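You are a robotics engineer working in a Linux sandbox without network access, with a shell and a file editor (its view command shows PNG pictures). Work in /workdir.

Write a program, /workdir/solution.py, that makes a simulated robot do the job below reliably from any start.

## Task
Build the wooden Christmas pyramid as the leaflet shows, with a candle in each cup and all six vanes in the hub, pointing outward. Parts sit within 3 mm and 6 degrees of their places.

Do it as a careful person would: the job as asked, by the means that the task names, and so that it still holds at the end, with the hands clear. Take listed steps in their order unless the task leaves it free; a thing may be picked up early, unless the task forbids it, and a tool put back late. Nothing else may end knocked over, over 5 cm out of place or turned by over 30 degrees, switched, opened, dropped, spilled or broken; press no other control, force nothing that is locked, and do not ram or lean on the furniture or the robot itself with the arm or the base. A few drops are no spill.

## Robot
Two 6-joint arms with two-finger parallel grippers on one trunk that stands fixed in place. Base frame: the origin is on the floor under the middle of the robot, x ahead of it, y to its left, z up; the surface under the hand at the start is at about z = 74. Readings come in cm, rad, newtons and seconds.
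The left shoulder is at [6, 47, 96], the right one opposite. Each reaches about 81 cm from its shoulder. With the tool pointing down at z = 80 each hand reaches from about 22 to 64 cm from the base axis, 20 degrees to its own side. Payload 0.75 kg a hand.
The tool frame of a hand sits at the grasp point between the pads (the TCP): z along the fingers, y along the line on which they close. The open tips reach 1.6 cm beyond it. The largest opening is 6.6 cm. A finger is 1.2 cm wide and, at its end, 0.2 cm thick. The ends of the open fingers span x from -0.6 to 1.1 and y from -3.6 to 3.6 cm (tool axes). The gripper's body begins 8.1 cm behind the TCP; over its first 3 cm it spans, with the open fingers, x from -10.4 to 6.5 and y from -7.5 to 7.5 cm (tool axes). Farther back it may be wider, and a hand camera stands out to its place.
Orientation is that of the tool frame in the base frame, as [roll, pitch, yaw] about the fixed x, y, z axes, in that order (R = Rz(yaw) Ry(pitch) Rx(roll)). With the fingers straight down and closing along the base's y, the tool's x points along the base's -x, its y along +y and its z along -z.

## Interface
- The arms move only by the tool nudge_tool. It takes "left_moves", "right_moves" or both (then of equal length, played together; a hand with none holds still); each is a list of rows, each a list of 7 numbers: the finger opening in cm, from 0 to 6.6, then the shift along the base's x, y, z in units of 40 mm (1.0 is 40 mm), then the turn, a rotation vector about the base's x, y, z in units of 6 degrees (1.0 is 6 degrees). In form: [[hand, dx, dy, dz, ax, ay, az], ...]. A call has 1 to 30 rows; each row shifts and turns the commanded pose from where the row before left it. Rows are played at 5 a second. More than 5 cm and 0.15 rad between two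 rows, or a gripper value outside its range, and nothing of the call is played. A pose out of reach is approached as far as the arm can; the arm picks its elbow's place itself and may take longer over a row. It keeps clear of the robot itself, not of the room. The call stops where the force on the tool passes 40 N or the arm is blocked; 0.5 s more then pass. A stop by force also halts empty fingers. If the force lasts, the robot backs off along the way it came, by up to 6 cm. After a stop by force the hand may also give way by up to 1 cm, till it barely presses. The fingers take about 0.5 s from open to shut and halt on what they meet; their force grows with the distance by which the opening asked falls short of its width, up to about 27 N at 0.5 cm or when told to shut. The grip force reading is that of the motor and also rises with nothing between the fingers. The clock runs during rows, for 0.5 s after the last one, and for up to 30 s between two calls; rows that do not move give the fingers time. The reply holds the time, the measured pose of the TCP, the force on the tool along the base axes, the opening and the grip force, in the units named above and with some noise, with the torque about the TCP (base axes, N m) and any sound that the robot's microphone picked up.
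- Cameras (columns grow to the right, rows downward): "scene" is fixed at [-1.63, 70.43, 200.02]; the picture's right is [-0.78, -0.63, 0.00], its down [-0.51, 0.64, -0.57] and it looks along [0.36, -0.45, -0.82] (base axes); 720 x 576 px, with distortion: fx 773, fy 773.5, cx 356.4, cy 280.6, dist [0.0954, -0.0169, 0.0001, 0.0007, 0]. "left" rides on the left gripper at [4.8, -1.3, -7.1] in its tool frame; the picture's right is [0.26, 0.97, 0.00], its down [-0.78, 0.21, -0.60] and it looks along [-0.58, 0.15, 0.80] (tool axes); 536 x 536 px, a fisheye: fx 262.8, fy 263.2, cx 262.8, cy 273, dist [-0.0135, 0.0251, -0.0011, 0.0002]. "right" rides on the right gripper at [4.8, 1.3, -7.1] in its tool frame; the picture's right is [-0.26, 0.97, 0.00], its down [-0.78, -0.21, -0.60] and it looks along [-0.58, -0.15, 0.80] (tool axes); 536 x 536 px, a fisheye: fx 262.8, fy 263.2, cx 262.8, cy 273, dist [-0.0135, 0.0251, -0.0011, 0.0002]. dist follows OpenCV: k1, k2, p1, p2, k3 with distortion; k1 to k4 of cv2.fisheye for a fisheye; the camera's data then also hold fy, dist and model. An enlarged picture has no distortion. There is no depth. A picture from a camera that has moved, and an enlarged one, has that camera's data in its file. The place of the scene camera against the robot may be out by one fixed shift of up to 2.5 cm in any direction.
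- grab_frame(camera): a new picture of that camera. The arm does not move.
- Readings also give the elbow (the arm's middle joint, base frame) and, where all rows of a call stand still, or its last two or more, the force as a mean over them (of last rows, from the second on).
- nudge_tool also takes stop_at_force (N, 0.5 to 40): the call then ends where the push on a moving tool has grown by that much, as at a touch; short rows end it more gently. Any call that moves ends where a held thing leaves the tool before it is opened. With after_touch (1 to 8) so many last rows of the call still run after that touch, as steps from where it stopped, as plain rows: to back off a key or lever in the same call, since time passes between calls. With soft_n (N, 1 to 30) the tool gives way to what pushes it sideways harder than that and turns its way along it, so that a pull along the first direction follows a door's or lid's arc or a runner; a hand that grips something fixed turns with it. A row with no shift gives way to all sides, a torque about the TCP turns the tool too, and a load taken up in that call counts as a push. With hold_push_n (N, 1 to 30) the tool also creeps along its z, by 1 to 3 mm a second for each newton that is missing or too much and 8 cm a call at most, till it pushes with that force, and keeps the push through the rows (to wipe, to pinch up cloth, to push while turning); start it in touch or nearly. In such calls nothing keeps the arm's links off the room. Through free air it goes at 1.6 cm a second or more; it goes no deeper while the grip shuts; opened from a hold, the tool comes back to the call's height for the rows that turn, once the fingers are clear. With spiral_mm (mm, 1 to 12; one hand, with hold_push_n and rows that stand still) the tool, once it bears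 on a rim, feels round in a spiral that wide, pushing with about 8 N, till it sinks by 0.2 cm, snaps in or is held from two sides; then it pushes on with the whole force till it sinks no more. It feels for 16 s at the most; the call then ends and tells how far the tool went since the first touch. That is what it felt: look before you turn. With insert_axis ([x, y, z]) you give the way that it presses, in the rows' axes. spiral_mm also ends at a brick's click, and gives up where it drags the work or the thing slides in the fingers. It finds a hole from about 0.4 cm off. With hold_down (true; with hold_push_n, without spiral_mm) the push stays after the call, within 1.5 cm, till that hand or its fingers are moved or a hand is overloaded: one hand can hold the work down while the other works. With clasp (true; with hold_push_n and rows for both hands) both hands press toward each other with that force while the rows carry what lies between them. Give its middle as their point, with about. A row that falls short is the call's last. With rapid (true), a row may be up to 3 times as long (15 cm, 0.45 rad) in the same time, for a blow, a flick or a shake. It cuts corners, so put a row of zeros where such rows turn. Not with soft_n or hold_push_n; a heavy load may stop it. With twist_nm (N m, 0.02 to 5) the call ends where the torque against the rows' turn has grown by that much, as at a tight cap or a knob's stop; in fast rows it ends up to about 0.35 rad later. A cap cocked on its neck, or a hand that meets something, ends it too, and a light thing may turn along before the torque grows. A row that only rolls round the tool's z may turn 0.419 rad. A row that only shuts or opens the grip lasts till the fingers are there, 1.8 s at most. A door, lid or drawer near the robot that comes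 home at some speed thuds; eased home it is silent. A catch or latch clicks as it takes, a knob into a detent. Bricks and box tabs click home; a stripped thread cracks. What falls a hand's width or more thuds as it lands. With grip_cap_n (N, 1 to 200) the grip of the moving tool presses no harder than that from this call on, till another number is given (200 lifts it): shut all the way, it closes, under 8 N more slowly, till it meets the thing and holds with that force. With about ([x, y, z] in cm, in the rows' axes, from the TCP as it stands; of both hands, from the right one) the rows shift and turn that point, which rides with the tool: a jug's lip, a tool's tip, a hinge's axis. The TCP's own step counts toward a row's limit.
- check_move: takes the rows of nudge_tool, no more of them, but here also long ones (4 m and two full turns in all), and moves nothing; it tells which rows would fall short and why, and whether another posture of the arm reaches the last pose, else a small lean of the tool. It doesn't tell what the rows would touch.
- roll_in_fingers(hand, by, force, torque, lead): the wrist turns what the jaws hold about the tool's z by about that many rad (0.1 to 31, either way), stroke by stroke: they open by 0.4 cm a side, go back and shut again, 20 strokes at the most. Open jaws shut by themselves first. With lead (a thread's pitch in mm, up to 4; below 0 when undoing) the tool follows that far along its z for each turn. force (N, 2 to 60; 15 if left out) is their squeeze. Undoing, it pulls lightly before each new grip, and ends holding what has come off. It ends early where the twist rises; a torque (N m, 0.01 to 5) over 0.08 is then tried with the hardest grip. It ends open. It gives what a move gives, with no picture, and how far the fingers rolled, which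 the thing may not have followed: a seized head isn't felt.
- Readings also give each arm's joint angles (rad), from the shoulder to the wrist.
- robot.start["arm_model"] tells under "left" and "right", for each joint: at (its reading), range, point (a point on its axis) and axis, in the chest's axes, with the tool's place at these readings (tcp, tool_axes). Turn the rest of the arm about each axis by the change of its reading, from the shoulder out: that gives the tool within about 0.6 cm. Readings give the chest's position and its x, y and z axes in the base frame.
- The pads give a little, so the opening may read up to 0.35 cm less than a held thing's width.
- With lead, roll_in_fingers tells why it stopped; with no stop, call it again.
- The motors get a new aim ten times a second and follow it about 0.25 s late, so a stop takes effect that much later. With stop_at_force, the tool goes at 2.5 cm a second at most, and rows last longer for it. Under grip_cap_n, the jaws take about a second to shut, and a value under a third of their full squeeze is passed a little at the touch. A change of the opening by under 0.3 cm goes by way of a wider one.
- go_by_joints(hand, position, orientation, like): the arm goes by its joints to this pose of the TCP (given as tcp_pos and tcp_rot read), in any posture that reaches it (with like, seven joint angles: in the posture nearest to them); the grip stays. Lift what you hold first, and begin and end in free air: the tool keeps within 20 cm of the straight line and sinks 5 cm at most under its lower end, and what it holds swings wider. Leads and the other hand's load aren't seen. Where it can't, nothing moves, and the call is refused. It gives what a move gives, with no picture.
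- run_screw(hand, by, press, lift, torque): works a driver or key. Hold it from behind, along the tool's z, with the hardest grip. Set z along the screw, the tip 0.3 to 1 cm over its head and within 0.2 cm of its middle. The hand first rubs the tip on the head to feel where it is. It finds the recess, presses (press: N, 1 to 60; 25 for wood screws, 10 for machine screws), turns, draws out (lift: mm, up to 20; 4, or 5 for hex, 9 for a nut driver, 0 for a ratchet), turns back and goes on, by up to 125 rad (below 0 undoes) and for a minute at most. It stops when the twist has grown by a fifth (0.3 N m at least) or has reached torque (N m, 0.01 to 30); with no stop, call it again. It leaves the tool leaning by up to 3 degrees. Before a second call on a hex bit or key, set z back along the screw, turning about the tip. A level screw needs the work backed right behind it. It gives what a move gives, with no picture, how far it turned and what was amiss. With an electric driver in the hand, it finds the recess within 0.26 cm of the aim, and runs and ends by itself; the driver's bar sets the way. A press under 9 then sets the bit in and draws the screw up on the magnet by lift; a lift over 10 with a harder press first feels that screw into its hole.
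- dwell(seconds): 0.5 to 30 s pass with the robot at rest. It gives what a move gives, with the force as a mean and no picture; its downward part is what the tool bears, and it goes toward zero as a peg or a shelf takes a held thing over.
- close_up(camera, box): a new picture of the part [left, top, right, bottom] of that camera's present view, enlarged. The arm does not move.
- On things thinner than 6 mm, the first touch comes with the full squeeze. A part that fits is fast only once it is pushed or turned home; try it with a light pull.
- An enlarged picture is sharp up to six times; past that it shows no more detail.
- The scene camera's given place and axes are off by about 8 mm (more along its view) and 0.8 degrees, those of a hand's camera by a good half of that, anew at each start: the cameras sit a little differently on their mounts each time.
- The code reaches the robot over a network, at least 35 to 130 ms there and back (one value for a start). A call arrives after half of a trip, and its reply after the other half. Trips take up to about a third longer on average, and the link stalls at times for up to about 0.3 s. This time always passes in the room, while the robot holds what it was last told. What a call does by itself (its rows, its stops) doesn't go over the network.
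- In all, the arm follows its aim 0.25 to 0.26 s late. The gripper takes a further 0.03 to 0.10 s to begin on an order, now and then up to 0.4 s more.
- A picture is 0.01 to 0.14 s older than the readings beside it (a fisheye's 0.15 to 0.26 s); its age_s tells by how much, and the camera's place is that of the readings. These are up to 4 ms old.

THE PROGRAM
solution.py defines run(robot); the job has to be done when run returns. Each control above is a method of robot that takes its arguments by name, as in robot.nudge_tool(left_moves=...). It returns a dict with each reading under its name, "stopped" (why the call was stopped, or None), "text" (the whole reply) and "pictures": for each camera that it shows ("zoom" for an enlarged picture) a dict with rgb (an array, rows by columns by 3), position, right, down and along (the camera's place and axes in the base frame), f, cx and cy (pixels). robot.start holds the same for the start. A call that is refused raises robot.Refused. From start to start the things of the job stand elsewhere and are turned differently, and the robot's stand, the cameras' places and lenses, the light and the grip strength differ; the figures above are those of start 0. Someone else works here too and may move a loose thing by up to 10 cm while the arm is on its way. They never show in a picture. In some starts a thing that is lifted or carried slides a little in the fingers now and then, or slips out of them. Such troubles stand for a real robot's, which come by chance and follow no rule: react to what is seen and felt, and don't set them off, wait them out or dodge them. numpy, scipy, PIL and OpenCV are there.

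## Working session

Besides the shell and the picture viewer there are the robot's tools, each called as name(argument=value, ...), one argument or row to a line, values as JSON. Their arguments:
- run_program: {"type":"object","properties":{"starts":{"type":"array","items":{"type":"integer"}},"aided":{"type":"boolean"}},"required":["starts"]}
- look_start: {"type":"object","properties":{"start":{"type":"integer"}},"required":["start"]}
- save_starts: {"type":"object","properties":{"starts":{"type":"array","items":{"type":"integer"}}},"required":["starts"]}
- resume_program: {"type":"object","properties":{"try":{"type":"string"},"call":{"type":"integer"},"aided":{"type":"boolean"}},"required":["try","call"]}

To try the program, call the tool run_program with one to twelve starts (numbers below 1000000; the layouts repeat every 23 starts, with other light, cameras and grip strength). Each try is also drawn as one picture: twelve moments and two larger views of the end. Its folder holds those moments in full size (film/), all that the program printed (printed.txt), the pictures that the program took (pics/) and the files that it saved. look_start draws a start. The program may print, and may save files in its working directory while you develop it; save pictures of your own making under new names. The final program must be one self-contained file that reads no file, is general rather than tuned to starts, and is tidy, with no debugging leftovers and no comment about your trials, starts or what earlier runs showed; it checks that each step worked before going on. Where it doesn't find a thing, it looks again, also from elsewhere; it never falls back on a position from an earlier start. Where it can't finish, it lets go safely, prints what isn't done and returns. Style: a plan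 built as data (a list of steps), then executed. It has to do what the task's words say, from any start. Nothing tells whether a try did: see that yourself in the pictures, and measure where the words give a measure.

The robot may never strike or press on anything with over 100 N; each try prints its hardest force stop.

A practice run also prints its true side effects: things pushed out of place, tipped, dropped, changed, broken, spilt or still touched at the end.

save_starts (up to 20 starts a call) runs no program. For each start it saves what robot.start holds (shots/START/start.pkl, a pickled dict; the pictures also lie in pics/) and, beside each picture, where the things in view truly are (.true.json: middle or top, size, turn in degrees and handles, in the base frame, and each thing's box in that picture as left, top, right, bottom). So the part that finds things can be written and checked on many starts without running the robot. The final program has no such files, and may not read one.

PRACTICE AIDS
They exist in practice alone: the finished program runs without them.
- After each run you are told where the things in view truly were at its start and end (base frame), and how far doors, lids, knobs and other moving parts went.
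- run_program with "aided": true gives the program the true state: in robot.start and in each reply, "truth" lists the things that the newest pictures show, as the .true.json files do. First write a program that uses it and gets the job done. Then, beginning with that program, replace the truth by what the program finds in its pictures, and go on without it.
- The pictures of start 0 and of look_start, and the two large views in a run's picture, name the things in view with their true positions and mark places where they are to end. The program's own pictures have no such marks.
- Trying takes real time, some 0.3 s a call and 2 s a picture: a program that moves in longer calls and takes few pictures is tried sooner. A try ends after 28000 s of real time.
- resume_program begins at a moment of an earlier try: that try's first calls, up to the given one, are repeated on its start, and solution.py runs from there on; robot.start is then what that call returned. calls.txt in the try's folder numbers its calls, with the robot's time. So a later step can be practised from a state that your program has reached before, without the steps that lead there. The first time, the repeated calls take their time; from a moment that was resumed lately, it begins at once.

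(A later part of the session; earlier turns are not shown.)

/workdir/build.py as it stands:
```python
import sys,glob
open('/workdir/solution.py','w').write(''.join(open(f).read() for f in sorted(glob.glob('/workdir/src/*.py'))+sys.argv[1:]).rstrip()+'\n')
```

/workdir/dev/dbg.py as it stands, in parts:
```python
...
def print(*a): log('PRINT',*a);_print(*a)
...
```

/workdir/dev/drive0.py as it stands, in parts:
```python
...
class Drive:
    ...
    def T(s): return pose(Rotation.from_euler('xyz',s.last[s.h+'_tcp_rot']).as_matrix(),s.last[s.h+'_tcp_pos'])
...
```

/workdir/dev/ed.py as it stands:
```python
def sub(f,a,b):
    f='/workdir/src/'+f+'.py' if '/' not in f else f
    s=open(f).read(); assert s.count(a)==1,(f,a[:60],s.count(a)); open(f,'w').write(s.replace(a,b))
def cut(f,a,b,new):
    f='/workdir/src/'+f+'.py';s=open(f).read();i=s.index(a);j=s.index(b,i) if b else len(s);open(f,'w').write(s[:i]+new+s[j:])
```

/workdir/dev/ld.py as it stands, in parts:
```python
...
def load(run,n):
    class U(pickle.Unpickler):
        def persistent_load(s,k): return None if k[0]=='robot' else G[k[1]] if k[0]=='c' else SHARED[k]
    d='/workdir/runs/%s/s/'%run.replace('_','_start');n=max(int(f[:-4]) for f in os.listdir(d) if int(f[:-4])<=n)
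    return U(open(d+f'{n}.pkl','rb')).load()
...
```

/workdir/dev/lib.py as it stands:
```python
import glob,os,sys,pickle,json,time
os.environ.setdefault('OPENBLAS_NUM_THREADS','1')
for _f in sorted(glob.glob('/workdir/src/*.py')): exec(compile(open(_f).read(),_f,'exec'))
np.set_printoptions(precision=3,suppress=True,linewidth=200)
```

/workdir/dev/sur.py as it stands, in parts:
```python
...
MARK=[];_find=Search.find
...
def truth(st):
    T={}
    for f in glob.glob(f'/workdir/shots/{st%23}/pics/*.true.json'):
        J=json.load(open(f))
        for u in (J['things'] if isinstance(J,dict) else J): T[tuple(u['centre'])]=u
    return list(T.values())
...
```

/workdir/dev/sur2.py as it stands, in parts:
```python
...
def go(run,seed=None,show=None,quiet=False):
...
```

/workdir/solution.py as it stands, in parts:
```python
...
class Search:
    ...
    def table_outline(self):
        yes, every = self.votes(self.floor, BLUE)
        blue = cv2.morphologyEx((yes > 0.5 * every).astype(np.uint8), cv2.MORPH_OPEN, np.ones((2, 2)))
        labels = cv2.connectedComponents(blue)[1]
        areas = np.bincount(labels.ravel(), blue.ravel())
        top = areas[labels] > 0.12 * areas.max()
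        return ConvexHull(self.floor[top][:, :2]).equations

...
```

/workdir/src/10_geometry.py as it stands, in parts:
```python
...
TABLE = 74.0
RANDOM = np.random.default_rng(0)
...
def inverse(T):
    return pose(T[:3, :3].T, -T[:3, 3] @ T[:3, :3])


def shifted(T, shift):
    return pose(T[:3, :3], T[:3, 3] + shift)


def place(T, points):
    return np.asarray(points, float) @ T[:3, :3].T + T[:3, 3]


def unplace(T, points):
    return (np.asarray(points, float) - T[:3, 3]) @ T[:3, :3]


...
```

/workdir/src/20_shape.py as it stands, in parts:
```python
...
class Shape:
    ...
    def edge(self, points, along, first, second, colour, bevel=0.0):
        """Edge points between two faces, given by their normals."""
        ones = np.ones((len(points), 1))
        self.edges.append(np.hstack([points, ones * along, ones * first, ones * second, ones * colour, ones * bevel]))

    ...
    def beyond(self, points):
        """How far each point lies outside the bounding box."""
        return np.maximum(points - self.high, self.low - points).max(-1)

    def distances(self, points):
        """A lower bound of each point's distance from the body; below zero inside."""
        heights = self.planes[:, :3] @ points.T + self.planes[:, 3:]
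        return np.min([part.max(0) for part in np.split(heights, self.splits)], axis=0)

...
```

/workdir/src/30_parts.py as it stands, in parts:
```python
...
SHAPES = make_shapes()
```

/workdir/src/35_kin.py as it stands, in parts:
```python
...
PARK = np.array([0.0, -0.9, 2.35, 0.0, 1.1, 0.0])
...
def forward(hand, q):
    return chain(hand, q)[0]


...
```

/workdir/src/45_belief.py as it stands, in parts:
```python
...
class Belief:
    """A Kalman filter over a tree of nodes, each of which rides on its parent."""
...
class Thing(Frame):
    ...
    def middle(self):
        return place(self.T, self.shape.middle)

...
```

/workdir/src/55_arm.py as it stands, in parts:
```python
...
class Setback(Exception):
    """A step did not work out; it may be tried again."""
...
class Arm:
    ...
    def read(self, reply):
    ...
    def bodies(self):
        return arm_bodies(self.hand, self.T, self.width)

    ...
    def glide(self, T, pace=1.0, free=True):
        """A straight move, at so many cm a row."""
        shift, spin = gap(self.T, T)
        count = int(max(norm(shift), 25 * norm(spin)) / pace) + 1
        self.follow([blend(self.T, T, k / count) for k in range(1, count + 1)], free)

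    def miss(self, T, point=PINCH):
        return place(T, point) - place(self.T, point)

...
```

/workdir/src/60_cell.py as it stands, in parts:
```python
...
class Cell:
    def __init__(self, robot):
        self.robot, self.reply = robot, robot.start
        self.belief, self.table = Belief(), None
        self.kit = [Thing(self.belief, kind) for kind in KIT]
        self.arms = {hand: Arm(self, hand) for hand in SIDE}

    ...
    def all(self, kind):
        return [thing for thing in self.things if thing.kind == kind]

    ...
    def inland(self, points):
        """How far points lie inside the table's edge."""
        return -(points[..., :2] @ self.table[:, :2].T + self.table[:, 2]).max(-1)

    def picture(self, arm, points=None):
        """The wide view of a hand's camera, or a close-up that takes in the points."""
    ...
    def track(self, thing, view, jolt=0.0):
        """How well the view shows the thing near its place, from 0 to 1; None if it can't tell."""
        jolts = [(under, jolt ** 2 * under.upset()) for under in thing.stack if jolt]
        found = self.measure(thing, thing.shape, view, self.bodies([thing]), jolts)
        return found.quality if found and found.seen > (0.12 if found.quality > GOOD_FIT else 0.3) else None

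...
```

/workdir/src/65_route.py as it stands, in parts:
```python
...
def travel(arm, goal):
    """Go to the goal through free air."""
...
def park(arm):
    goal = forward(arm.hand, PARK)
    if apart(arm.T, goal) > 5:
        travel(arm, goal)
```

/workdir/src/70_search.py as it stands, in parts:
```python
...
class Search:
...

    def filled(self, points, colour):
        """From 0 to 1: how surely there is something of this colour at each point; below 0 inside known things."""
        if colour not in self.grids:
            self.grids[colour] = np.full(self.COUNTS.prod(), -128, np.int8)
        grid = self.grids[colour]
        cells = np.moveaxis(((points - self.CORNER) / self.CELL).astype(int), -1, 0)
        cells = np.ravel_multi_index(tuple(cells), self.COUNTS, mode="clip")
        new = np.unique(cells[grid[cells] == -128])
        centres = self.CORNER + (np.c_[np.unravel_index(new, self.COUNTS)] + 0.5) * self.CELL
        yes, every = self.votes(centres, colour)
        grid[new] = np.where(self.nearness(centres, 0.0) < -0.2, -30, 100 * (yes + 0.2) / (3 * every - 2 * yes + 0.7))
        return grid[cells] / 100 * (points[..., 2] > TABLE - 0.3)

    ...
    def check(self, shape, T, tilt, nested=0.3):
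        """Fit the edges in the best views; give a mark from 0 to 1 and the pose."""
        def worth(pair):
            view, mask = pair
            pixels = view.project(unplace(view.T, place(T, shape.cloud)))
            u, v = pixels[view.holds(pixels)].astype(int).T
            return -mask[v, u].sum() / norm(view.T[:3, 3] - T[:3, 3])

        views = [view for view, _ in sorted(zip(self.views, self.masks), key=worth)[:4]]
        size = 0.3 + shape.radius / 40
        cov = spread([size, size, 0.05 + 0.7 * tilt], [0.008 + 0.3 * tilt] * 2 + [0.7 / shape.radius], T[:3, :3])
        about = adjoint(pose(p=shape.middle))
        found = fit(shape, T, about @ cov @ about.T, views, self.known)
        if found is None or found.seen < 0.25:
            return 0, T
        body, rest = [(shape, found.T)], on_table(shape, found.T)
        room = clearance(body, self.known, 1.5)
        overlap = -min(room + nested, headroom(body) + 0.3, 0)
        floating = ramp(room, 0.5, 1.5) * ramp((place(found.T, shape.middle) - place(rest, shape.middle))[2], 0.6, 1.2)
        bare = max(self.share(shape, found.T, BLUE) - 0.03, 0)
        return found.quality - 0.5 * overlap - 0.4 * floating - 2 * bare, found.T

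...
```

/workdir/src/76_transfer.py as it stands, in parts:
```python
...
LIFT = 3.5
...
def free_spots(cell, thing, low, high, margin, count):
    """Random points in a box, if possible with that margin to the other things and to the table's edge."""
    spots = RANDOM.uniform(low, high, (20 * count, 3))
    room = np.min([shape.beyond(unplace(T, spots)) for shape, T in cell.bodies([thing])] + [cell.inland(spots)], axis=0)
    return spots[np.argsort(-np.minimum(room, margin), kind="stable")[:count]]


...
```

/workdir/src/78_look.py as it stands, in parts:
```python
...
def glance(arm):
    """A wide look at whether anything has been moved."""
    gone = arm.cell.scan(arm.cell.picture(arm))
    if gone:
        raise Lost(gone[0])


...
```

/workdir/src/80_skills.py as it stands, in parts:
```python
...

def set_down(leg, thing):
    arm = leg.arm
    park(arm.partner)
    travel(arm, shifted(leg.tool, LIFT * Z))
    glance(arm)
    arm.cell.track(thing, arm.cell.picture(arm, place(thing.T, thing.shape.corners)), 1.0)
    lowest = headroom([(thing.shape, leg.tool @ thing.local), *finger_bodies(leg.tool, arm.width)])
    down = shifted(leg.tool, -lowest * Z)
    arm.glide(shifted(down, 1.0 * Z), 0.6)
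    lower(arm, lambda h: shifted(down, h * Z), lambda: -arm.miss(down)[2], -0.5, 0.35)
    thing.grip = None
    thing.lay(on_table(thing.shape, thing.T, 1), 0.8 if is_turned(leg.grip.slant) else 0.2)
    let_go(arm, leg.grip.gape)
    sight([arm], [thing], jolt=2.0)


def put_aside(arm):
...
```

```bash
cd /workdir && cat > /tmp/a.py <<'E'
import sys; sys.argv=['a']
exec(open('/workdir/dev/sur2.py').read())
cell,views=go('029_109',1)
for s,r in MARK:
    if s is SHAPES['vane']: print('%.2f'%r[0],place(r[1],s.middle),r[1][:3,2],r[1][:3,0],r[1][:3,3])
for t in cell.all('vane'): print(t.middle,t.parent and t.parent.kind, t.T[:3,3])
print([(u['centre'],u['tilt']) for u in truth(109) if u['name']=='fan vane'])
E
python3 /tmp/a.py
```

```text
029_109 1 [ 35 -58] [104  68]  18s [('stand', 0.0)] [[72.8, -29.6, 75.0]]
0.82 [ 49.604 -12.496  76.639] [ 0.005 -0.     1.   ] [ 0.998 -0.062 -0.005] [ 45.461 -12.239  76.548]
0.76 [ 38.509 -18.006  75.063] [ 0.96  -0.172  0.22 ] [-0.197 -0.976  0.098] [ 39.218 -13.938  74.634]
0.82 [38.584  6.564 75.071] [-0.774  0.594  0.218] [0.623 0.776 0.097] [36.084  3.278 74.643]
0.79 [ 52.196 -22.086  75.076] [0.162 0.962 0.22 ] [ 0.978 -0.186  0.096] [ 48.12  -21.42   74.653]
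0.75 [ 48.187 -47.209  75.135] [ 0.782 -0.584  0.218] [-0.613 -0.784  0.097] [ 50.644 -43.89   74.709]
0.73 [ 38.563 -18.036  75.067] [ 0.951 -0.158  0.265] [-0.186 -0.979  0.083] [ 39.228 -13.955  74.694]
[ 49.654 -12.525  76.592] rack [ 45.509 -12.286  76.582]
[ 38.529 -18.028  75.087] None [ 39.211 -13.95   74.712]
[38.581  6.563 75.087] None [36.084  3.27  74.698]
[ 52.165 -22.072  75.088] None [ 48.081 -21.418  74.724]
[ 48.205 -47.225  75.091] None [ 50.66  -43.9    74.702]
[ 38.525 -18.019  75.087] None [ 39.201 -13.94   74.714]
[([49.2, -12.6, 76.6], 2), ([51.7, -22.2, 75.0], 76), ([38.0, -18.1, 75.0], 76), ([72.8, -29.6, 75.0], 76), ([38.1, 6.5, 75.0], 76), ([47.7, -47.2, 75.0], 76)]
```

```bash
cd /workdir && python3 - <<'E'
exec(open('dev/ed.py').read())
sub('70_search','''        if found is None or found.seen < 0.25:
            return 0, T
''','''        if found is None or found.seen < 0.25 or self.is_known(shape, found.T):
            return 0, T
''')
sub('70_search','''    def filled(self, points, colour):''','''    def is_known(self, shape, T):
        """Whether a known thing of this shape has much the same place."""
        doubles = (place(inverse(at) @ T, shape.cloud) for other, at in self.known if other is shape)
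        return any(np.median(shape.distances(points)) < 0.35 for points in doubles)

    def filled(self, points, colour):''')
E
cat dev/dbg.py | head -80; cat b.sh lg.sh; grep -h "lower" runs/026_start5*/log.txt | head -8
```

```text
import pickle,time,os,sys,traceback
np.set_printoptions(precision=2,suppress=True,linewidth=200)
class D: seen={}; calls=0; pics=0; truth={}; view=None; marks=[]; cell=None; resume=None; stop=None; limit=3000; t0=time.time(); out=None; raw=True
def log(*a):
    if D.out is None: D.out=open('log.txt','w',buffering=1)
    _print(f'[{D.calls}]',*a,file=D.out)
_print=print
def print(*a): log('PRINT',*a);_print(*a)
def wrap(owner,name):
    old=owner[name] if isinstance(owner,dict) else getattr(owner,name)
    def deco(f):
        new=lambda *a,**k:f(old,*a,**k)
        owner.__setitem__(name,new) if isinstance(owner,dict) else setattr(owner,name,new)
    return deco
G=globals()
class Enough(Exception): pass
def flush():
    v=D.view
    if v is None: return
    D.view=None
    if D.marks or v.fisheye:
        if D.marks: D.cell.situate(v)
        im=overlay(v,D.cell.bodies(),1);cv2.putText(im,f'{v.n} '+' '.join(D.marks)[:70],(4,16),0,.45,(255,255,255),1,cv2.LINE_AA)
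        os.makedirs('o',exist_ok=True);cv2.imwrite(f'o/{v.n}.jpg',im);log('  look',v.n,v.arm.hand[0],*D.marks)
    D.marks=[]
@wrap(Cell,'call')
def _(old,cell,name,**k):
    D.cell=cell;flush()
    if time.time()-D.t0>D.limit or os.path.exists('/tmp/stop'): raise Enough
    D.calls+=1;r=old(cell,name,**k)
    if r.get('truth'):
        D.truth=r['truth']
        for u in D.truth:
            k=KIND.get(u['name'])
            if k and KIT.count(k)==1:
                t=cell.kit[KIT.index(k)]
                if k in D.seen and not t.handled and norm(np.subtract(u['centre'],D.seen[k]))>0.5: log('== MOVED',k,D.seen.pop(k),u['centre'],'hands',*[a.T[:3,3].round() for a in cell.arms.values()])
                D.seen.setdefault(k,u['centre'])
    if r.get('stopped'): log('STOPPED',r['stopped'])
    for line in r['text'].split('\n'):
        if 'sound' in line.lower() or 'heard' in line.lower(): log('SOUND',line[:200])
    return r
@wrap(Cell,'picture')
def _(old,cell,*a):
    v=old(cell,*a);v.n=D.calls;D.view=v;return v
@wrap(Cell,'track')
def _(old,cell,t,view,*a):
    A=inverse(view.arm.camera.T)@t.T;m=old(cell,t,view,*a);B=inverse(view.arm.camera.T)@t.T
    if view is D.view and (m is not None or not view.fisheye): D.marks.append(f"{t.kind[:3]}:"+('-' if m is None else f"{m*100:.0f}/{norm(place(A,t.shape.middle)-place(B,t.shape.middle))*10:.1f}mm/{norm(gap(A,B)[1])/DEG:.1f}d"))
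    return m
def force(arm): return np.array(arm.cell.reply[arm.hand+'_force'])
@wrap(Arm,'settle')
def _(old,arm,T,within):
    c=D.calls;old(arm,T,within);flush()
    if D.calls>c: log('  settle',D.calls-c,arm.miss(T)*10)
@wrap(Insertion,'line_up')
def _(old,s,mouth,above):
    old(s,mouth,above);log('  lined up above %.1f off %.1f'%((s.height()-mouth)*10,s.offset()*10))
for _n in ('press_home','slide_base','turn_hub','rake','look_for','put_aside','find_in_hand','inspect','withdraw','survey'):
    @wrap(G,_n)
    def _(old,*a):
        log('==',old.__name__,*[getattr(v,'kind',getattr(v,'hand','%.0f'%(v/DEG) if isinstance(v,float) else '')) for v in a],'t',D.cell.reply['t'] if D.cell else 0)
        try: old(*a)
        finally:
            flush()
            for t in [v for v in a if isinstance(v,Thing)] or ([t for t in D.cell.kit if t.seat] if old.__name__=='inspect' else []): log('  ->' if old.__name__!='inspect' else '  =>',t.found,state(t))
            if old.__name__ in('survey','look_for'): log('== missing',[t.kind for t in D.cell.kit if not t.found])
@wrap(Arm,'jaws')
def _(old,arm,o):
    p=place(arm.T,PINCH);old(arm,o);log('  jaws',arm.hand[0],round(o,2),arm.width,'moved',(place(arm.T,PINCH)-p)*10,force(arm))
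@wrap(Arm,'glide')
def _(old,arm,T,pace=1.0,free=True):
    p=place(arm.T,PINCH);old(arm,T,pace,free)
    if not free: log('   went',((place(arm.T,PINCH)-p)*10).round(1),'miss',(arm.miss(T)*10).round(1),'F',force(arm))
@wrap(G,'lower')
def _(old,arm,tool_at,height,to,step,*a):
    h=height();r=old(arm,tool_at,height,to,step,*a)
    if h>to: log('  lower %.2f -> %.2f (%.2f)'%(h,height(),to),r)
    return r
def true_of(t):
#!/bin/bash
cd /workdir; echo "$1" > /tmp/opt.py; shift; python3 build.py dev/draw.py dev/dbg.py "$@" /tmp/opt.py; rm -f /tmp/stop; python3 -c "exec(open('solution.py').read())"
#!/bin/bash
# lg.sh RUN[_START] [pattern] [width]
for d in /workdir/runs/${1/_/_start}$([[ $1 == *_* ]] || echo '_*'); do echo "## $(basename $d)"; grep -E "${2:-==|PRINT|SOUND|END|Error}" $d/log.txt | sed -e 's/ q \[.*\] t/ t/' -e '/END/!s/ t [0-9.]*\( real.*\)\?$//' -e 's/est \[[^]]*\] tilt [0-9]* //' -e 's/skew 0//' -e 's/PRINT Setback: the/!/' -e 's/stopped: stopped in.*left the tool.*/LEFT TOOL/' -e 's/  */ /g' -e 's/== //' | cut -c1-${3:-130} | paste -sd' ' ; done
[69]   lower 1.03 -> 0.10 (-0.50) False
[115]   lower 1.65 -> 0.82 (0.90) True
[119]   lower 0.82 -> 0.06 (-1.50) False
[168]   lower 1.81 -> 0.66 (0.90) True
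[172]   lower 0.66 -> 0.02 (-1.50) False
[224]   lower 1.89 -> 1.51 (0.90) False
[236]   lower 1.41 -> 1.53 (0.90) False
[250]   lower 1.55 -> 0.72 (0.90) True
```

```bash
cd /workdir && grep -H "lower .*(-0.50)" runs/02[0-8]_start*/log.txt runs/03[12]_start*/log.txt | awk '{print $5, $1}' | sort -n > /tmp/l; wc -l < /tmp/l; awk '{printf "%.1f\n",$1}' /tmp/l | uniq -c | tr '\n' ';'; echo; tail -12 /tmp/l; python3 - <<'E'
exec(open('/workdir/dev/lib.py').read())
print(forward('left',PARK))
E
```

```text
96
      1 -0.7;      1 -0.6;      2 -0.5;      5 -0.2;     23 -0.1;     19 -0.0;     16 0.0;     19 0.1;      8 0.2;      1 0.7;      1 1.5;
0.15 runs/024_start27/log.txt:[67]
0.15 runs/026_start64/log.txt:[68]
0.17 runs/023_start1/log.txt:[517]
0.17 runs/025_start54/log.txt:[126]
0.17 runs/026_start66/log.txt:[119]
0.18 runs/023_start13/log.txt:[172]
0.19 runs/025_start46/log.txt:[127]
0.19 runs/026_start56/log.txt:[68]
0.20 runs/025_start26/log.txt:[809]
0.21 runs/032_start125/log.txt:[68]
0.73 runs/024_start20/log.txt:[1091]
1.46 runs/025_start26/log.txt:[701]
[[ -0.83    0.      0.558  27.122]
 [  0.      1.      0.     47.   ]
 [ -0.558   0.     -0.83  106.353]
 [  0.      0.      0.      1.   ]]
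```

```bash
cd /workdir && cat rg.sh; ./rg.sh 024_20 1072 1100 | cut -c1-150 | head -30; echo; ./rg.sh 025_26 685 712 | cut -c1-150 | head -30
```

```text
#!/bin/bash
# rg.sh RUN_START from to [width]
awk -F'[][]' -v a=$2 -v b=$3 '$2+0>=a && $2+0<=b' /workdir/runs/${1/_/_start}/log.txt | sed -e 's/  */ /g' -e 's/look [0-9]* /look /' | cut -c1-${4:-130}
[1072] went [ 4.4 7.7 -17.5] miss [-1.7 1.7 -1.1] F [-5.4 -0.6 1.4]
[1074] settle 2 [-0.79 0.53 -0.38]
[1075] went [0.2 2.2 0.6] miss [-1. -1.7 -1. ] F [0.5 0. 0.5]
[1076] STOPPED stopped in row 2 (right hand): the held thing left the tool; the commanded pose is now the measured one
[1077] STOPPED stopped in row 2 (right hand): the held thing left the tool; the commanded pose is now the measured one
[1078] went [-3.9 0.3 -1.4] miss [ -3.9 -2.1 -11.4] F [ 1.1 -0.7 1.7]
[1079] jaws r 0 0.14 moved [-1.69 0.24 -0.31] [-6. -0.6 2.4]
[1082] look r van:92/3.6mm/3.5d
[1082] -> vane est [ 62.59 -38.01 81.4 ] tilt 120 TRUE [62.3, -38.0, 80.6] yaw 79.0 tilt 120
[1082] == lay vane right w 0.26 tilt 23 camup skew 44 q [0.37 0.79 1.37 0.16 1.36 0.28] t 1592.1 real 1541 cpu 139
[1085] look r rac:58/0.6mm/0.1d van:94/0.1mm/0.1d
[1087] look r van:94/0.3mm/0.1d
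[1089] went [ 1.1 -0.3 -2.8] miss [-1.3 0.4 -0.7] F [-6. -2.1 1.7]
[1090] went [-0.1 0.8 -0.7] miss [-1.2 -0.4 -2.8] F [-0.4 -1.8 7.3]
[1091] went [ 0.4 0.1 -0.2] miss [-1.6 -0.5 -3.3] F [ 2.4 -0.4 8.8]
[1091] lower 1.09 -> 0.73 (-0.50) False
[1093] jaws r 0.64 0.67 moved [0.11 0. 0.19] [-3.4 -1.5 -1.1]
[1096] look r van:96/11.0mm/2.6d
[1096] -> vane est [ 46.85 -26.42 75.09] tilt 77 TRUE [46.7, -26.6, 75.0] yaw 175.0 tilt 76
[1096] == pick vane right w 0.26 tilt 24 skew 22 q [ 0.62 0.79 1.4 -0.26 1.3 -2.35] t 1612.9 real 1559 cpu 140
[1100] look r van:96/0.3mm/0.2d

[686] look l cro:99/0.3mm/0.0d
[687] went [ -2.2 0.5 -22.8] miss [1.9 0.6 1.2] F [-0.9 -0.3 1.4]
[688] settle 1 [ 0.63 -0.27 -0.07]
[689] jaws l 0 2.47 moved [-0.12 -0.21 0.2 ] [-6.3 1.8 0.3]
[692] look l cro:96/0.4mm/0.2d
[692] -> crossbar est [56.36 30.67 77.95] tilt 1 TRUE [56.9, 30.6, 77.9] yaw -18.0 tilt 0
[692] == lay crossbar left w 2.6 tilt 0 skew 0 q [ 0.56 0.52 1.92 0. 0.7 -1.2 ] t 1000.9 real 1444 cpu 55
[696] look l bas:64/0.4mm/0.1d cro:100/0.1mm/0.0d rac:71/1.2mm/0.1d hol:100/0.4mm/0.0d
[698] look l cro:98/0.0mm/0.0d
[700] went [ 1. -0.3 -0.4] miss [-2.1 2. -3.1] F [-2. -0.3 17.9]
[701] went [ 0.4 -0.2 -0.1] miss [-2.5 2.3 -3.4] F [-3.4 0.6 18.1]
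[701] lower 1.51 -> 1.46 (-0.50) False
[703] jaws l 2.97 2.98 moved [ 2.47 -1.17 0.17] [0. 1.3 1.1]
[706] look l cro:97/8.9mm/0.9d
[706] -> crossbar est [40.18 23.68 74.6 ] tilt 0 TRUE [40.8, 23.5, 74.6] yaw -102.0 tilt 0
[706] == pick crossbar left w 2.6 tilt 36 camup skew 0 q [ 0.89 0.85 1.43 -0.49 1.32 -0.65] t 1024.4 real 1472 cpu 56
[709] look l cro:97/0.5mm/0.1d
[711] look l bas:81/0.2mm/0.0d fir:77/0.2mm/0.0d cro:93/0.2mm/0.0d spi:97/0.0mm/0.0d rac:56/1.0mm/0.1d hol:95/0.6mm/0.0d can:91/0.
```

```bash
cd /workdir && python3 - <<'E'
exec(open('dev/ed.py').read())
sub('76_transfer','''    """Random points in a box, if possible with that margin to the other things and to the table's edge."""
    spots = RANDOM.uniform(low, high, (20 * count, 3))
    room = np.min([shape.beyond(unplace(T, spots)) for shape, T in cell.bodies([thing])] + [cell.inland(spots)], axis=0)
    return spots[np.argsort(-np.minimum(room, margin), kind="stable")[:count]]
''','''    """Random points in a box, if possible with that margin to the other things and well inside the table's edge."""
    spots = RANDOM.uniform(low, high, (20 * count, 3))
    rooms = [shape.beyond(unplace(T, spots)) for shape, T in cell.bodies([thing])]
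    rooms += [norm(spots - snag, axis=1) - 6 for snag in cell.snags] + [cell.inland(spots) - max(7 - margin, 1)]
    return spots[np.argsort(-np.min(rooms, axis=0, initial=margin), kind="stable")[:count]]
''')
sub('60_cell','''        self.belief, self.table = Belief(), None
''','''        self.belief, self.table, self.snags = Belief(), None, []
''')
sub('80_skills','''def set_down(leg, thing):
    arm = leg.arm
    park(arm.partner)
    travel(arm, shifted(leg.tool, LIFT * Z))
    glance(arm)
    arm.cell.track(thing, arm.cell.picture(arm, place(thing.T, thing.shape.corners)), 1.0)
''','''def set_down(leg, thing):
    arm, cell = leg.arm, leg.arm.cell
    park(arm.partner)
    travel(arm, shifted(leg.tool, LIFT * Z))
    glance(arm)
    cell.track(thing, cell.picture(arm, place(thing.T, thing.shape.corners)), 1.0)
''')
sub('80_skills','''-0.5, 0.35)
    thing.grip = None
''','''-0.5, 0.35)
    if arm.miss(down)[2] < -0.6 and len(cell.snags) < 2:
        cell.snags.append(np.r_[thing.middle[:2], TABLE])
        arm.glide(shifted(arm.T, LIFT * Z), 0.6)
        raise Setback(f"the {thing.kind} does not get down to the table here")
    thing.grip = None
''')
E
cat dev/plan.py | head -50
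(python3 dev/sur2.py '[1,2]' 029_103 029_104 029_105 029_106 029_107 029_108 029_109 029_110 029_111 029_112 029_113 029_114 > /tmp/o1 2>&1 &) ; python3 dev/sur2.py '[1,2]' 030_115 030_116 030_117 030_118 030_119 030_120 030_121 030_122 030_123 030_124 030_125 030_136 2>&1 | tail -14; sleep 15; tail -14 /tmp/o1
```

```text
exec(open('/workdir/dev/lib.py').read())
class Fake:
    def __init__(s,start): s.start=start
def gname(t,l):
    return f"{l.action[:3]}{l.arm.hand[0].upper()}{l.grip.width}/{angle(l.tool[:3,2],-Z)/DEG:.0f}{'^' if l.tool[2,0]>0.1 else ''}"+('~%.0f'%(norm(turn_vector(l.grip.skew[:3,:3]))/DEG) if l.action=='pick' and l.grip.skew.trace()<3.99 else '')
def world(st):
    if '_' in st:
        g={};exec(open('/workdir/dev/ld.py').read(),g);c=g["load"](st,min(int(f[:-4]) for f in os.listdir("/workdir/runs/%s/s"%st.replace("_","_start"))))
        pickle.dump(([(t.kind,t.T) for t in c.things],c.table),open(f'/workdir/dev/world{st.split("_")[1]}.pkl','wb'));st=st.split('_')[1]
    W,table=pickle.load(open(f'/workdir/dev/world{st}.pkl','rb'))
    cell=Cell(Fake(pickle.load(open('/workdir/shots/0/start.pkl','rb'))));cell.table=table
    for k,T in W:
        t=next(t for t in cell.kit if t.kind==k and not t.found);t.local=T;t.found=True;t.origin=T
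    return cell
if __name__=='__main__':
  def shove(arm,tools,thing): out.append(f"shove{arm.hand[0].upper()}/{angle(tools[0][:3,2],-Z)/DEG:.0f} {(tools[-1][:3,3]-tools[0][:3,3])[:2].round()}")
  def look_for(*a): pass
  def sight(*a): pass
  for st in sys.argv[1:]:
    cell=world(st);t0=time.time();b=cell.all('base')[0].T;out=[]
    for n in range(30):
        if not undone(cell): break
        step=undone(cell)[0];t,legs=plan_step(cell,step)
        st_=easier_stand(cell,t,[[s] for s in free_seats(cell,step)],0.6) if step.part=='candle' else None
        if st_ is not None: st_=st_[3];B=cell.kit[0];B.nudges+=1;out.append('slide %s %.0f'%(gap(B.T,st_)[0][:2].round(),gap(B.T,st_)[1][2]/DEG));B.local=st_;continue
        if os.environ.get('C') and step.part!='candle': break
        h=legs and legs[-1].target.spin
        if h: out.append('turn %.0f'%(h/DEG));turn_hub(cell,legs[-1].target.host,np.clip(h,-1.3,1.3));continue
        if not legs:
            try: rake(cell,t);continue
            except Lost: out.append('!!NO RAKE '+t.kind);break
        out.append(f"{t.kind[:3]} "+' '.join(gname(t,l) for l in legs))
        s=legs[-1].target;t.parent,t.local,t.seat=s.host,s.local,s
    print(st,len(undone(cell)),'%.0fs'%(time.time()-t0),' | '.join(out))
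```

```bash
cd /workdir && pgrep -af sur2; cat /tmp/o1; A=$(ls runs | grep -E '^02[3-6]_' | sed 's/start//'); echo $A | wc -w; (python3 dev/sur2.py '[3]' $(echo "$A" | sed -n '1~2p') > /tmp/o1 2>&1 &) ; python3 dev/sur2.py '[3]' $(echo "$A" | sed -n '2~2p') 2>&1 | tail -14; sleep 20; tail -14 /tmp/o1; pgrep -af sur2 | cut -c1-50
```

```text
46
025_28 3 [ 27 -66] [102  64] van 78/9!![ 57. -44.  75.] van 75/8!![ 31. -41.  75.] 16s  
```

```bash
cd /workdir && sleep 30; cat /tmp/o1; pgrep -af sur2 | cut -c1-50; (python3 dev/plan.py 0 1 3 4 6 7 8 12 13 14 > /tmp/o2 2>&1 &); python3 dev/plan.py 15 16 17 18 19 20 21 25 28 32 33 34 45 2>&1 | cut -c1-230; sleep 5; cut -c1-230 /tmp/o2
```

```text
15 0 5s slide [-3.  3.] -17 | can picL1.4/30^ seaL1.4/30^ | can picL1.4/39 seaL1.4/40 | can picL1.4/10^ seaL1.4/10^ | can picL1.4/20^ seaL1.4/20^ | spi picL1.0/30 seaL1.0/30 | fir picL2.6/50^ seaL2.6/50^ | cro picL2.6/36^ seaL2.6/
16 0 6s can picL1.4/41 seaL1.4/40 | can picL1.4/30^ seaL1.4/30^ | can picL1.4/21^ seaL1.4/20^ | can picL1.4/2 seaL1.4/0 | spi picL1.0/30 seaL1.0/30 | fir picL2.6/40 seaL2.6/40 | cro picL2.6/24 seaL2.6/24 | hub picR2.2/42 seaR2.2/4
Traceback (most recent call last):
  File "/workdir/dev/plan.py", line 23, in <module>
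    step=undone(cell)[0];t,legs=plan_step(cell,step)
                                ~~~~~~~~~^^^^^^^^^^^
  File "/workdir/src/90_run.py", line 11, in plan_step
    raise Lost(next(thing for thing in wanted if not thing.found))
Lost: the vane is not where it was
```

```bash
cd /workdir && python3 dev/plan.py 18 19 20 21 25 28 32 33 34 45 2>&1 | cut -c1-130; sleep 5; cut -c1-130 /tmp/o2
```

```text
18 0 27s can picL1.4/1 layL1.4/0 seaR1.4/40^ | can picL1.4/60^ seaL1.4/60^ | can picL1.4/51^ seaL1.4/50^ | can picL1.4/20 seaL1.4/
19 0 15s slide [-4.  0.] 15 | can picL1.4/60 seaL1.4/60 | can picL1.4/51^ layL1.4/50^ seaR1.4/50^ | can picL1.4/11 seaL1.4/10 | ca
20 0 18s can picL1.4/39^ seaL1.4/40^ | can picR1.4/50 seaR1.4/50 | can picL1.4/11 seaL1.4/10 | can picL1.4/50^ seaL1.4/50^ | spi p
Traceback (most recent call last):
  File "/workdir/dev/plan.py", line 23, in <module>
    step=undone(cell)[0];t,legs=plan_step(cell,step)
                                ~~~~~~~~~^^^^^^^^^^^
  File "/workdir/src/90_run.py", line 11, in plan_step
    raise Lost(next(thing for thing in wanted if not thing.found))
Lost: the vane is not where it was
```

```bash
cd /workdir && pkill -f dev/plan.py; python3 - <<'E'
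import pickle
for w in (17,21): print(w,[k for k,_ in pickle.load(open(f'/workdir/dev/world{w}.pkl','rb'))[0]].count('vane'))
E
cat > /tmp/w.py <<'E'
import sys; A=sys.argv[1:]; sys.argv=['a']
exec(open('/workdir/dev/sur2.py').read())
for run in A:
    c,views=go(run,4,quiet=True)
    pickle.dump(([(t.kind,t.T) for t in c.things],c.table),open(f'/workdir/dev/world{run[4:]}.pkl','wb'))
E
(python3 /tmp/w.py 029_103 029_104 029_105 029_106 029_107 029_108 029_109 029_110 029_111 029_112 029_113 029_114; python3 -u dev/plan.py 103 104 105 106 107 108 109 110 111 112 113 114) > /tmp/o1 2>&1 &
(python3 /tmp/w.py 030_115 030_116 030_117 030_118 030_119 030_120 030_121 030_122 030_123 030_124 030_125; python3 -u dev/plan.py 115 116 117 118 119 120 121 122 123 124 125) > /tmp/o2 2>&1; wait; cat /tmp/o1 /tmp/o2 | sed -E 's/(can|spi|fir|cro|hub|van) pic[^ ]* sea[^ ]*( \||$)//g; s/ +/ /g; s/[0-9]\.[0-9]+\///g' | cut -c1-200
```

```text
17 3
21 5
103 0 27s slide [-3. -3.] 17 | can picL0 layL0 seaR40^ | cro picL30^~46 layL30^ seaL36^ | van picR17~62 pasR59^ seaL30 | van picR15~44 pasR103^ seaL30 | turn 86 | shoveR/30 [-0. -9.] | van picR28~22 p
104 0 20s can picL1 layL0 seaR40 | van picR34~22 pasR58 seaL20 | turn 54 | shoveL/21 [-4. -5.] | van picR30~62 pasR66 seaL20 | turn 60 | shoveL/21 [-4. -6.] | van picR27^~22 pasR41^ seaL20 | van picR2
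105 0 47s slide [-4. 0.] -14 | can picL0 layL0 seaR40^ | van picR24~22 pasR79 seaL30 | van picR34^~22 pasR75^ seaL40 | turn -78 | shoveL/29 [6. 8.] | van picR24~22 pasR57^ seaL30 | turn -64 | shoveL/2
106 0 3s van picR34~22 pasR47^ seaL0 | van picR41^~22 pasR61 seaL0 | van picR25~22 pasR91 seaL0 | van picR48^ pasR88 seaL0 | van picR24~22 pasR81^ seaL10 | 
107 0 6s slide [-3. 3.] -17 | van picL46 pasL53^ seaR50 | van picR27^~22 pasR84 seaL10 | van picR27~22 pasR78^ seaL10^ | turn 96 | shoveL/20 [-8. -4.] | van picR34^~22 pasR69^ seaL10 | turn 81 | shove
108 0 12s van picR46 pasR69^ seaL10 | van picR47^ pasR79 seaL30^ | turn -76 | shoveL/9 [6. 7.] | van picR47 pasR71^ seaL10 | van picL6~44 pasL73 seaR30 | turn -84 | shoveL/21 [-0. 9.] | 
109 0 18s slide [-3. -3.] -1 | can picL10 layL10 seaR60^ | cro picL30^~25 pasL55^ seaR60^ | van picR35^~44 pasR73 seaL30 | van picL38^~62 pasL75^ seaR40^ | turn 52 | shoveL/24 [-3. -6.] | van picR45 p
110 0 26s can picL0 layL0 seaR40^ | cro picL36 pasL24 seaR48^ | van picR34~22 pasR62 seaL40 | van picR52 pasR55 seaL50 | van picL17~62 pasL72 seaR20 | turn 102 | shoveR/21 [ 6. -6.] | van picR12^ layR
111 0 13s slide [-4. 0.] 15 | can picL20 layL20 seaR50 | van picR23^~62 pasR28 seaL30 | turn 54 | shoveL/22 [-3. -6.] | van picR24~22 pasR74^ seaL30 | van picL47^ pasL52 seaR40 | turn 60 | shoveL/22 [
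112 0 49s cro picL30^~46 layL30^ seaL48 | van picR47^ pasR33 seaL30^ | turn -37 | shoveL/26 [4. 2.] | van picR52 pasR44 seaL30 | turn -60 | shoveL/28 [6. 6.] | van picR24~22 pasR36 seaL30 | turn -60 |
113 0 23s can picL11^ layL10^ seaR30 | cro picL24^ pasL7 seaR36 | van picR46 pasR81^ seaL30 | van picL24~22 pasL62^ seaR20 | van picR25~44 layR26 pasL57^ seaR20 | turn 50 | shoveR/17 [ 3. -6.] | van p
114 0 22s cro picL30^~46 pasL25^ seaR48 | van picR24~22 pasR33 seaL30 | van picR34^~22 pasR98^ seaL40 | van picL41^~22 pasL63 seaR30 | van picL24~22 pasL90 seaR40 | turn 108 | shoveL/32 [-9. -2.] | va
030_120 4 [ 27 -65] [102 64] van 75/8!![ 57. -44. 75.] 13s 
115 0 8s can picL9^ layL10^ seaR40^ | van picR51 pasR60^ seaL20 | van picR47^ pasR35 seaL40^ | van picR34~22 pasR75 seaL40 | turn -28 | shoveL/18 [2. 4.] | turn 149 | shoveL/21 [-8. -5.] | turn 74 | s
116 0 10s slide [-4. 0.] -14 | van picR5~44 pasR81 seaL10 | van picR40^~22 pasR56 seaL10^ | turn 81 | shoveL/17 [-6. -6.] | van picR52^ pasR94 seaL10 | van picR40~22 pasR68^ seaL20^ | turn 126 | shove
117 0 31s slide [-4. 0.] 11 | shoveL/50 [-4. 4.] | cro picL30^~46 layL30^ seaL12 | hub picR42^ pasR61 seaL90 | van picR25~22 pasR82^ seaL20 | van picR25~22 pasR59^ seaL10 | turn -76 | shoveL/18 [4. 8.
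118 0 13s slide [-4. 0.] -8 | can picL30^ layL30^ seaR50 | cro picL12 pasL58 seaR60^ | van picR47^ pasR67 seaL20 | van picR46 pasR70^ seaL20^ | turn 76 | shoveL/20 [-5. -7.] | van picR41^~22 pasR75 se
119 0 17s can picL10^ layL10^ seaR50^ | van picR48^ pasR71 seaL20 | van picL6~44 pasL68 seaR30 | van picR46 pasR67 seaL30 | turn 103 | shoveL/24 [-9. -2.] | van picR46 pasR29 seaL20 | turn 89 | shoveL
120 0 22s can picL1 layL0 seaR40 | cro picL36^ pasL23^ seaR36 | van picR46 pasR83^ seaL30 | turn 57 | shoveL/27 [-4. -6.] | van picR46 pasR42 seaL30 | turn 60 | shoveR/32 [ 3. -8.] | van picR25~22 pas
121 0 12s van picR46 pasR79 seaL10 | van picR22~62 pasR70^ seaL10 | turn -78 | shoveL/13 [5. 8.] | van picR5~44 pasR102^ seaL10 | van picR2 layR43 pasR65^ seaL30^ | turn -33 | shoveL/12 [2. 4.] | turn
122 0 32s slide [-4. 0.] -11 | can picL0 layL0 seaR40^ | van picR18~62 pasR73 seaL20 | van picR47^ pasR61 seaL50^ | turn -64 | shoveL/21 [6. 6.] | van picR34~22 pasR60^ seaL20 | van picL27~22 pasL72^ 
123 0 46s can picL19 layL20 seaR50^ | van picR46 pasR79 seaL30 | van picR46 pasR78 seaL50 | van picL46 pasL63^ seaR30^ | turn -78 | shoveR/28 [-10. 2.] | van picR46^ pasR66 seaL30 | van picR24~22 layR
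124 0 47s can picL1 layL0 seaR40 | shoveL/50 [-7. 2.] | cro picL30^~46 pasL31^ seaR60 | van picR24~22 layR23 pasR80 seaL40^ | van picR46 pasR87 seaL50 | turn 82 | shoveR/36 [ 1. -10.] | van picR5~44 p
125 0 17s can picL19 layL20 seaR60 | cro picL0 layL0 seaL36^ | van picR46 pasR100^ seaL20 | van picR24~22 pasR71 seaL30 | van picL24~22 pasL53 seaR50 | turn 112 | shoveL/26 [-9. -2.] | van picR24~22 p
```

```bash
cd /workdir && python3 - <<'E'
exec(open('dev/ed.py').read())
sub('70_search','areas[labels] > 0.12','areas[labels] >= 0.12')
E
python3 build.py; rm -f /tmp/stop; python3 -c "exec(open('solution.py').read())"; awk 'length>120' solution.py | wc -l; wc -l solution.py; md5sum solution.py; cp -r src bak/src_h; cp solution.py bak/solution_033.py; df -h /workdir | tail -1
```

```text
0
2426 solution.py
76105f4a50587efa27cc6ba92ea950b5  solution.py
/dev/vda        252G   14G   68G  17% /
```

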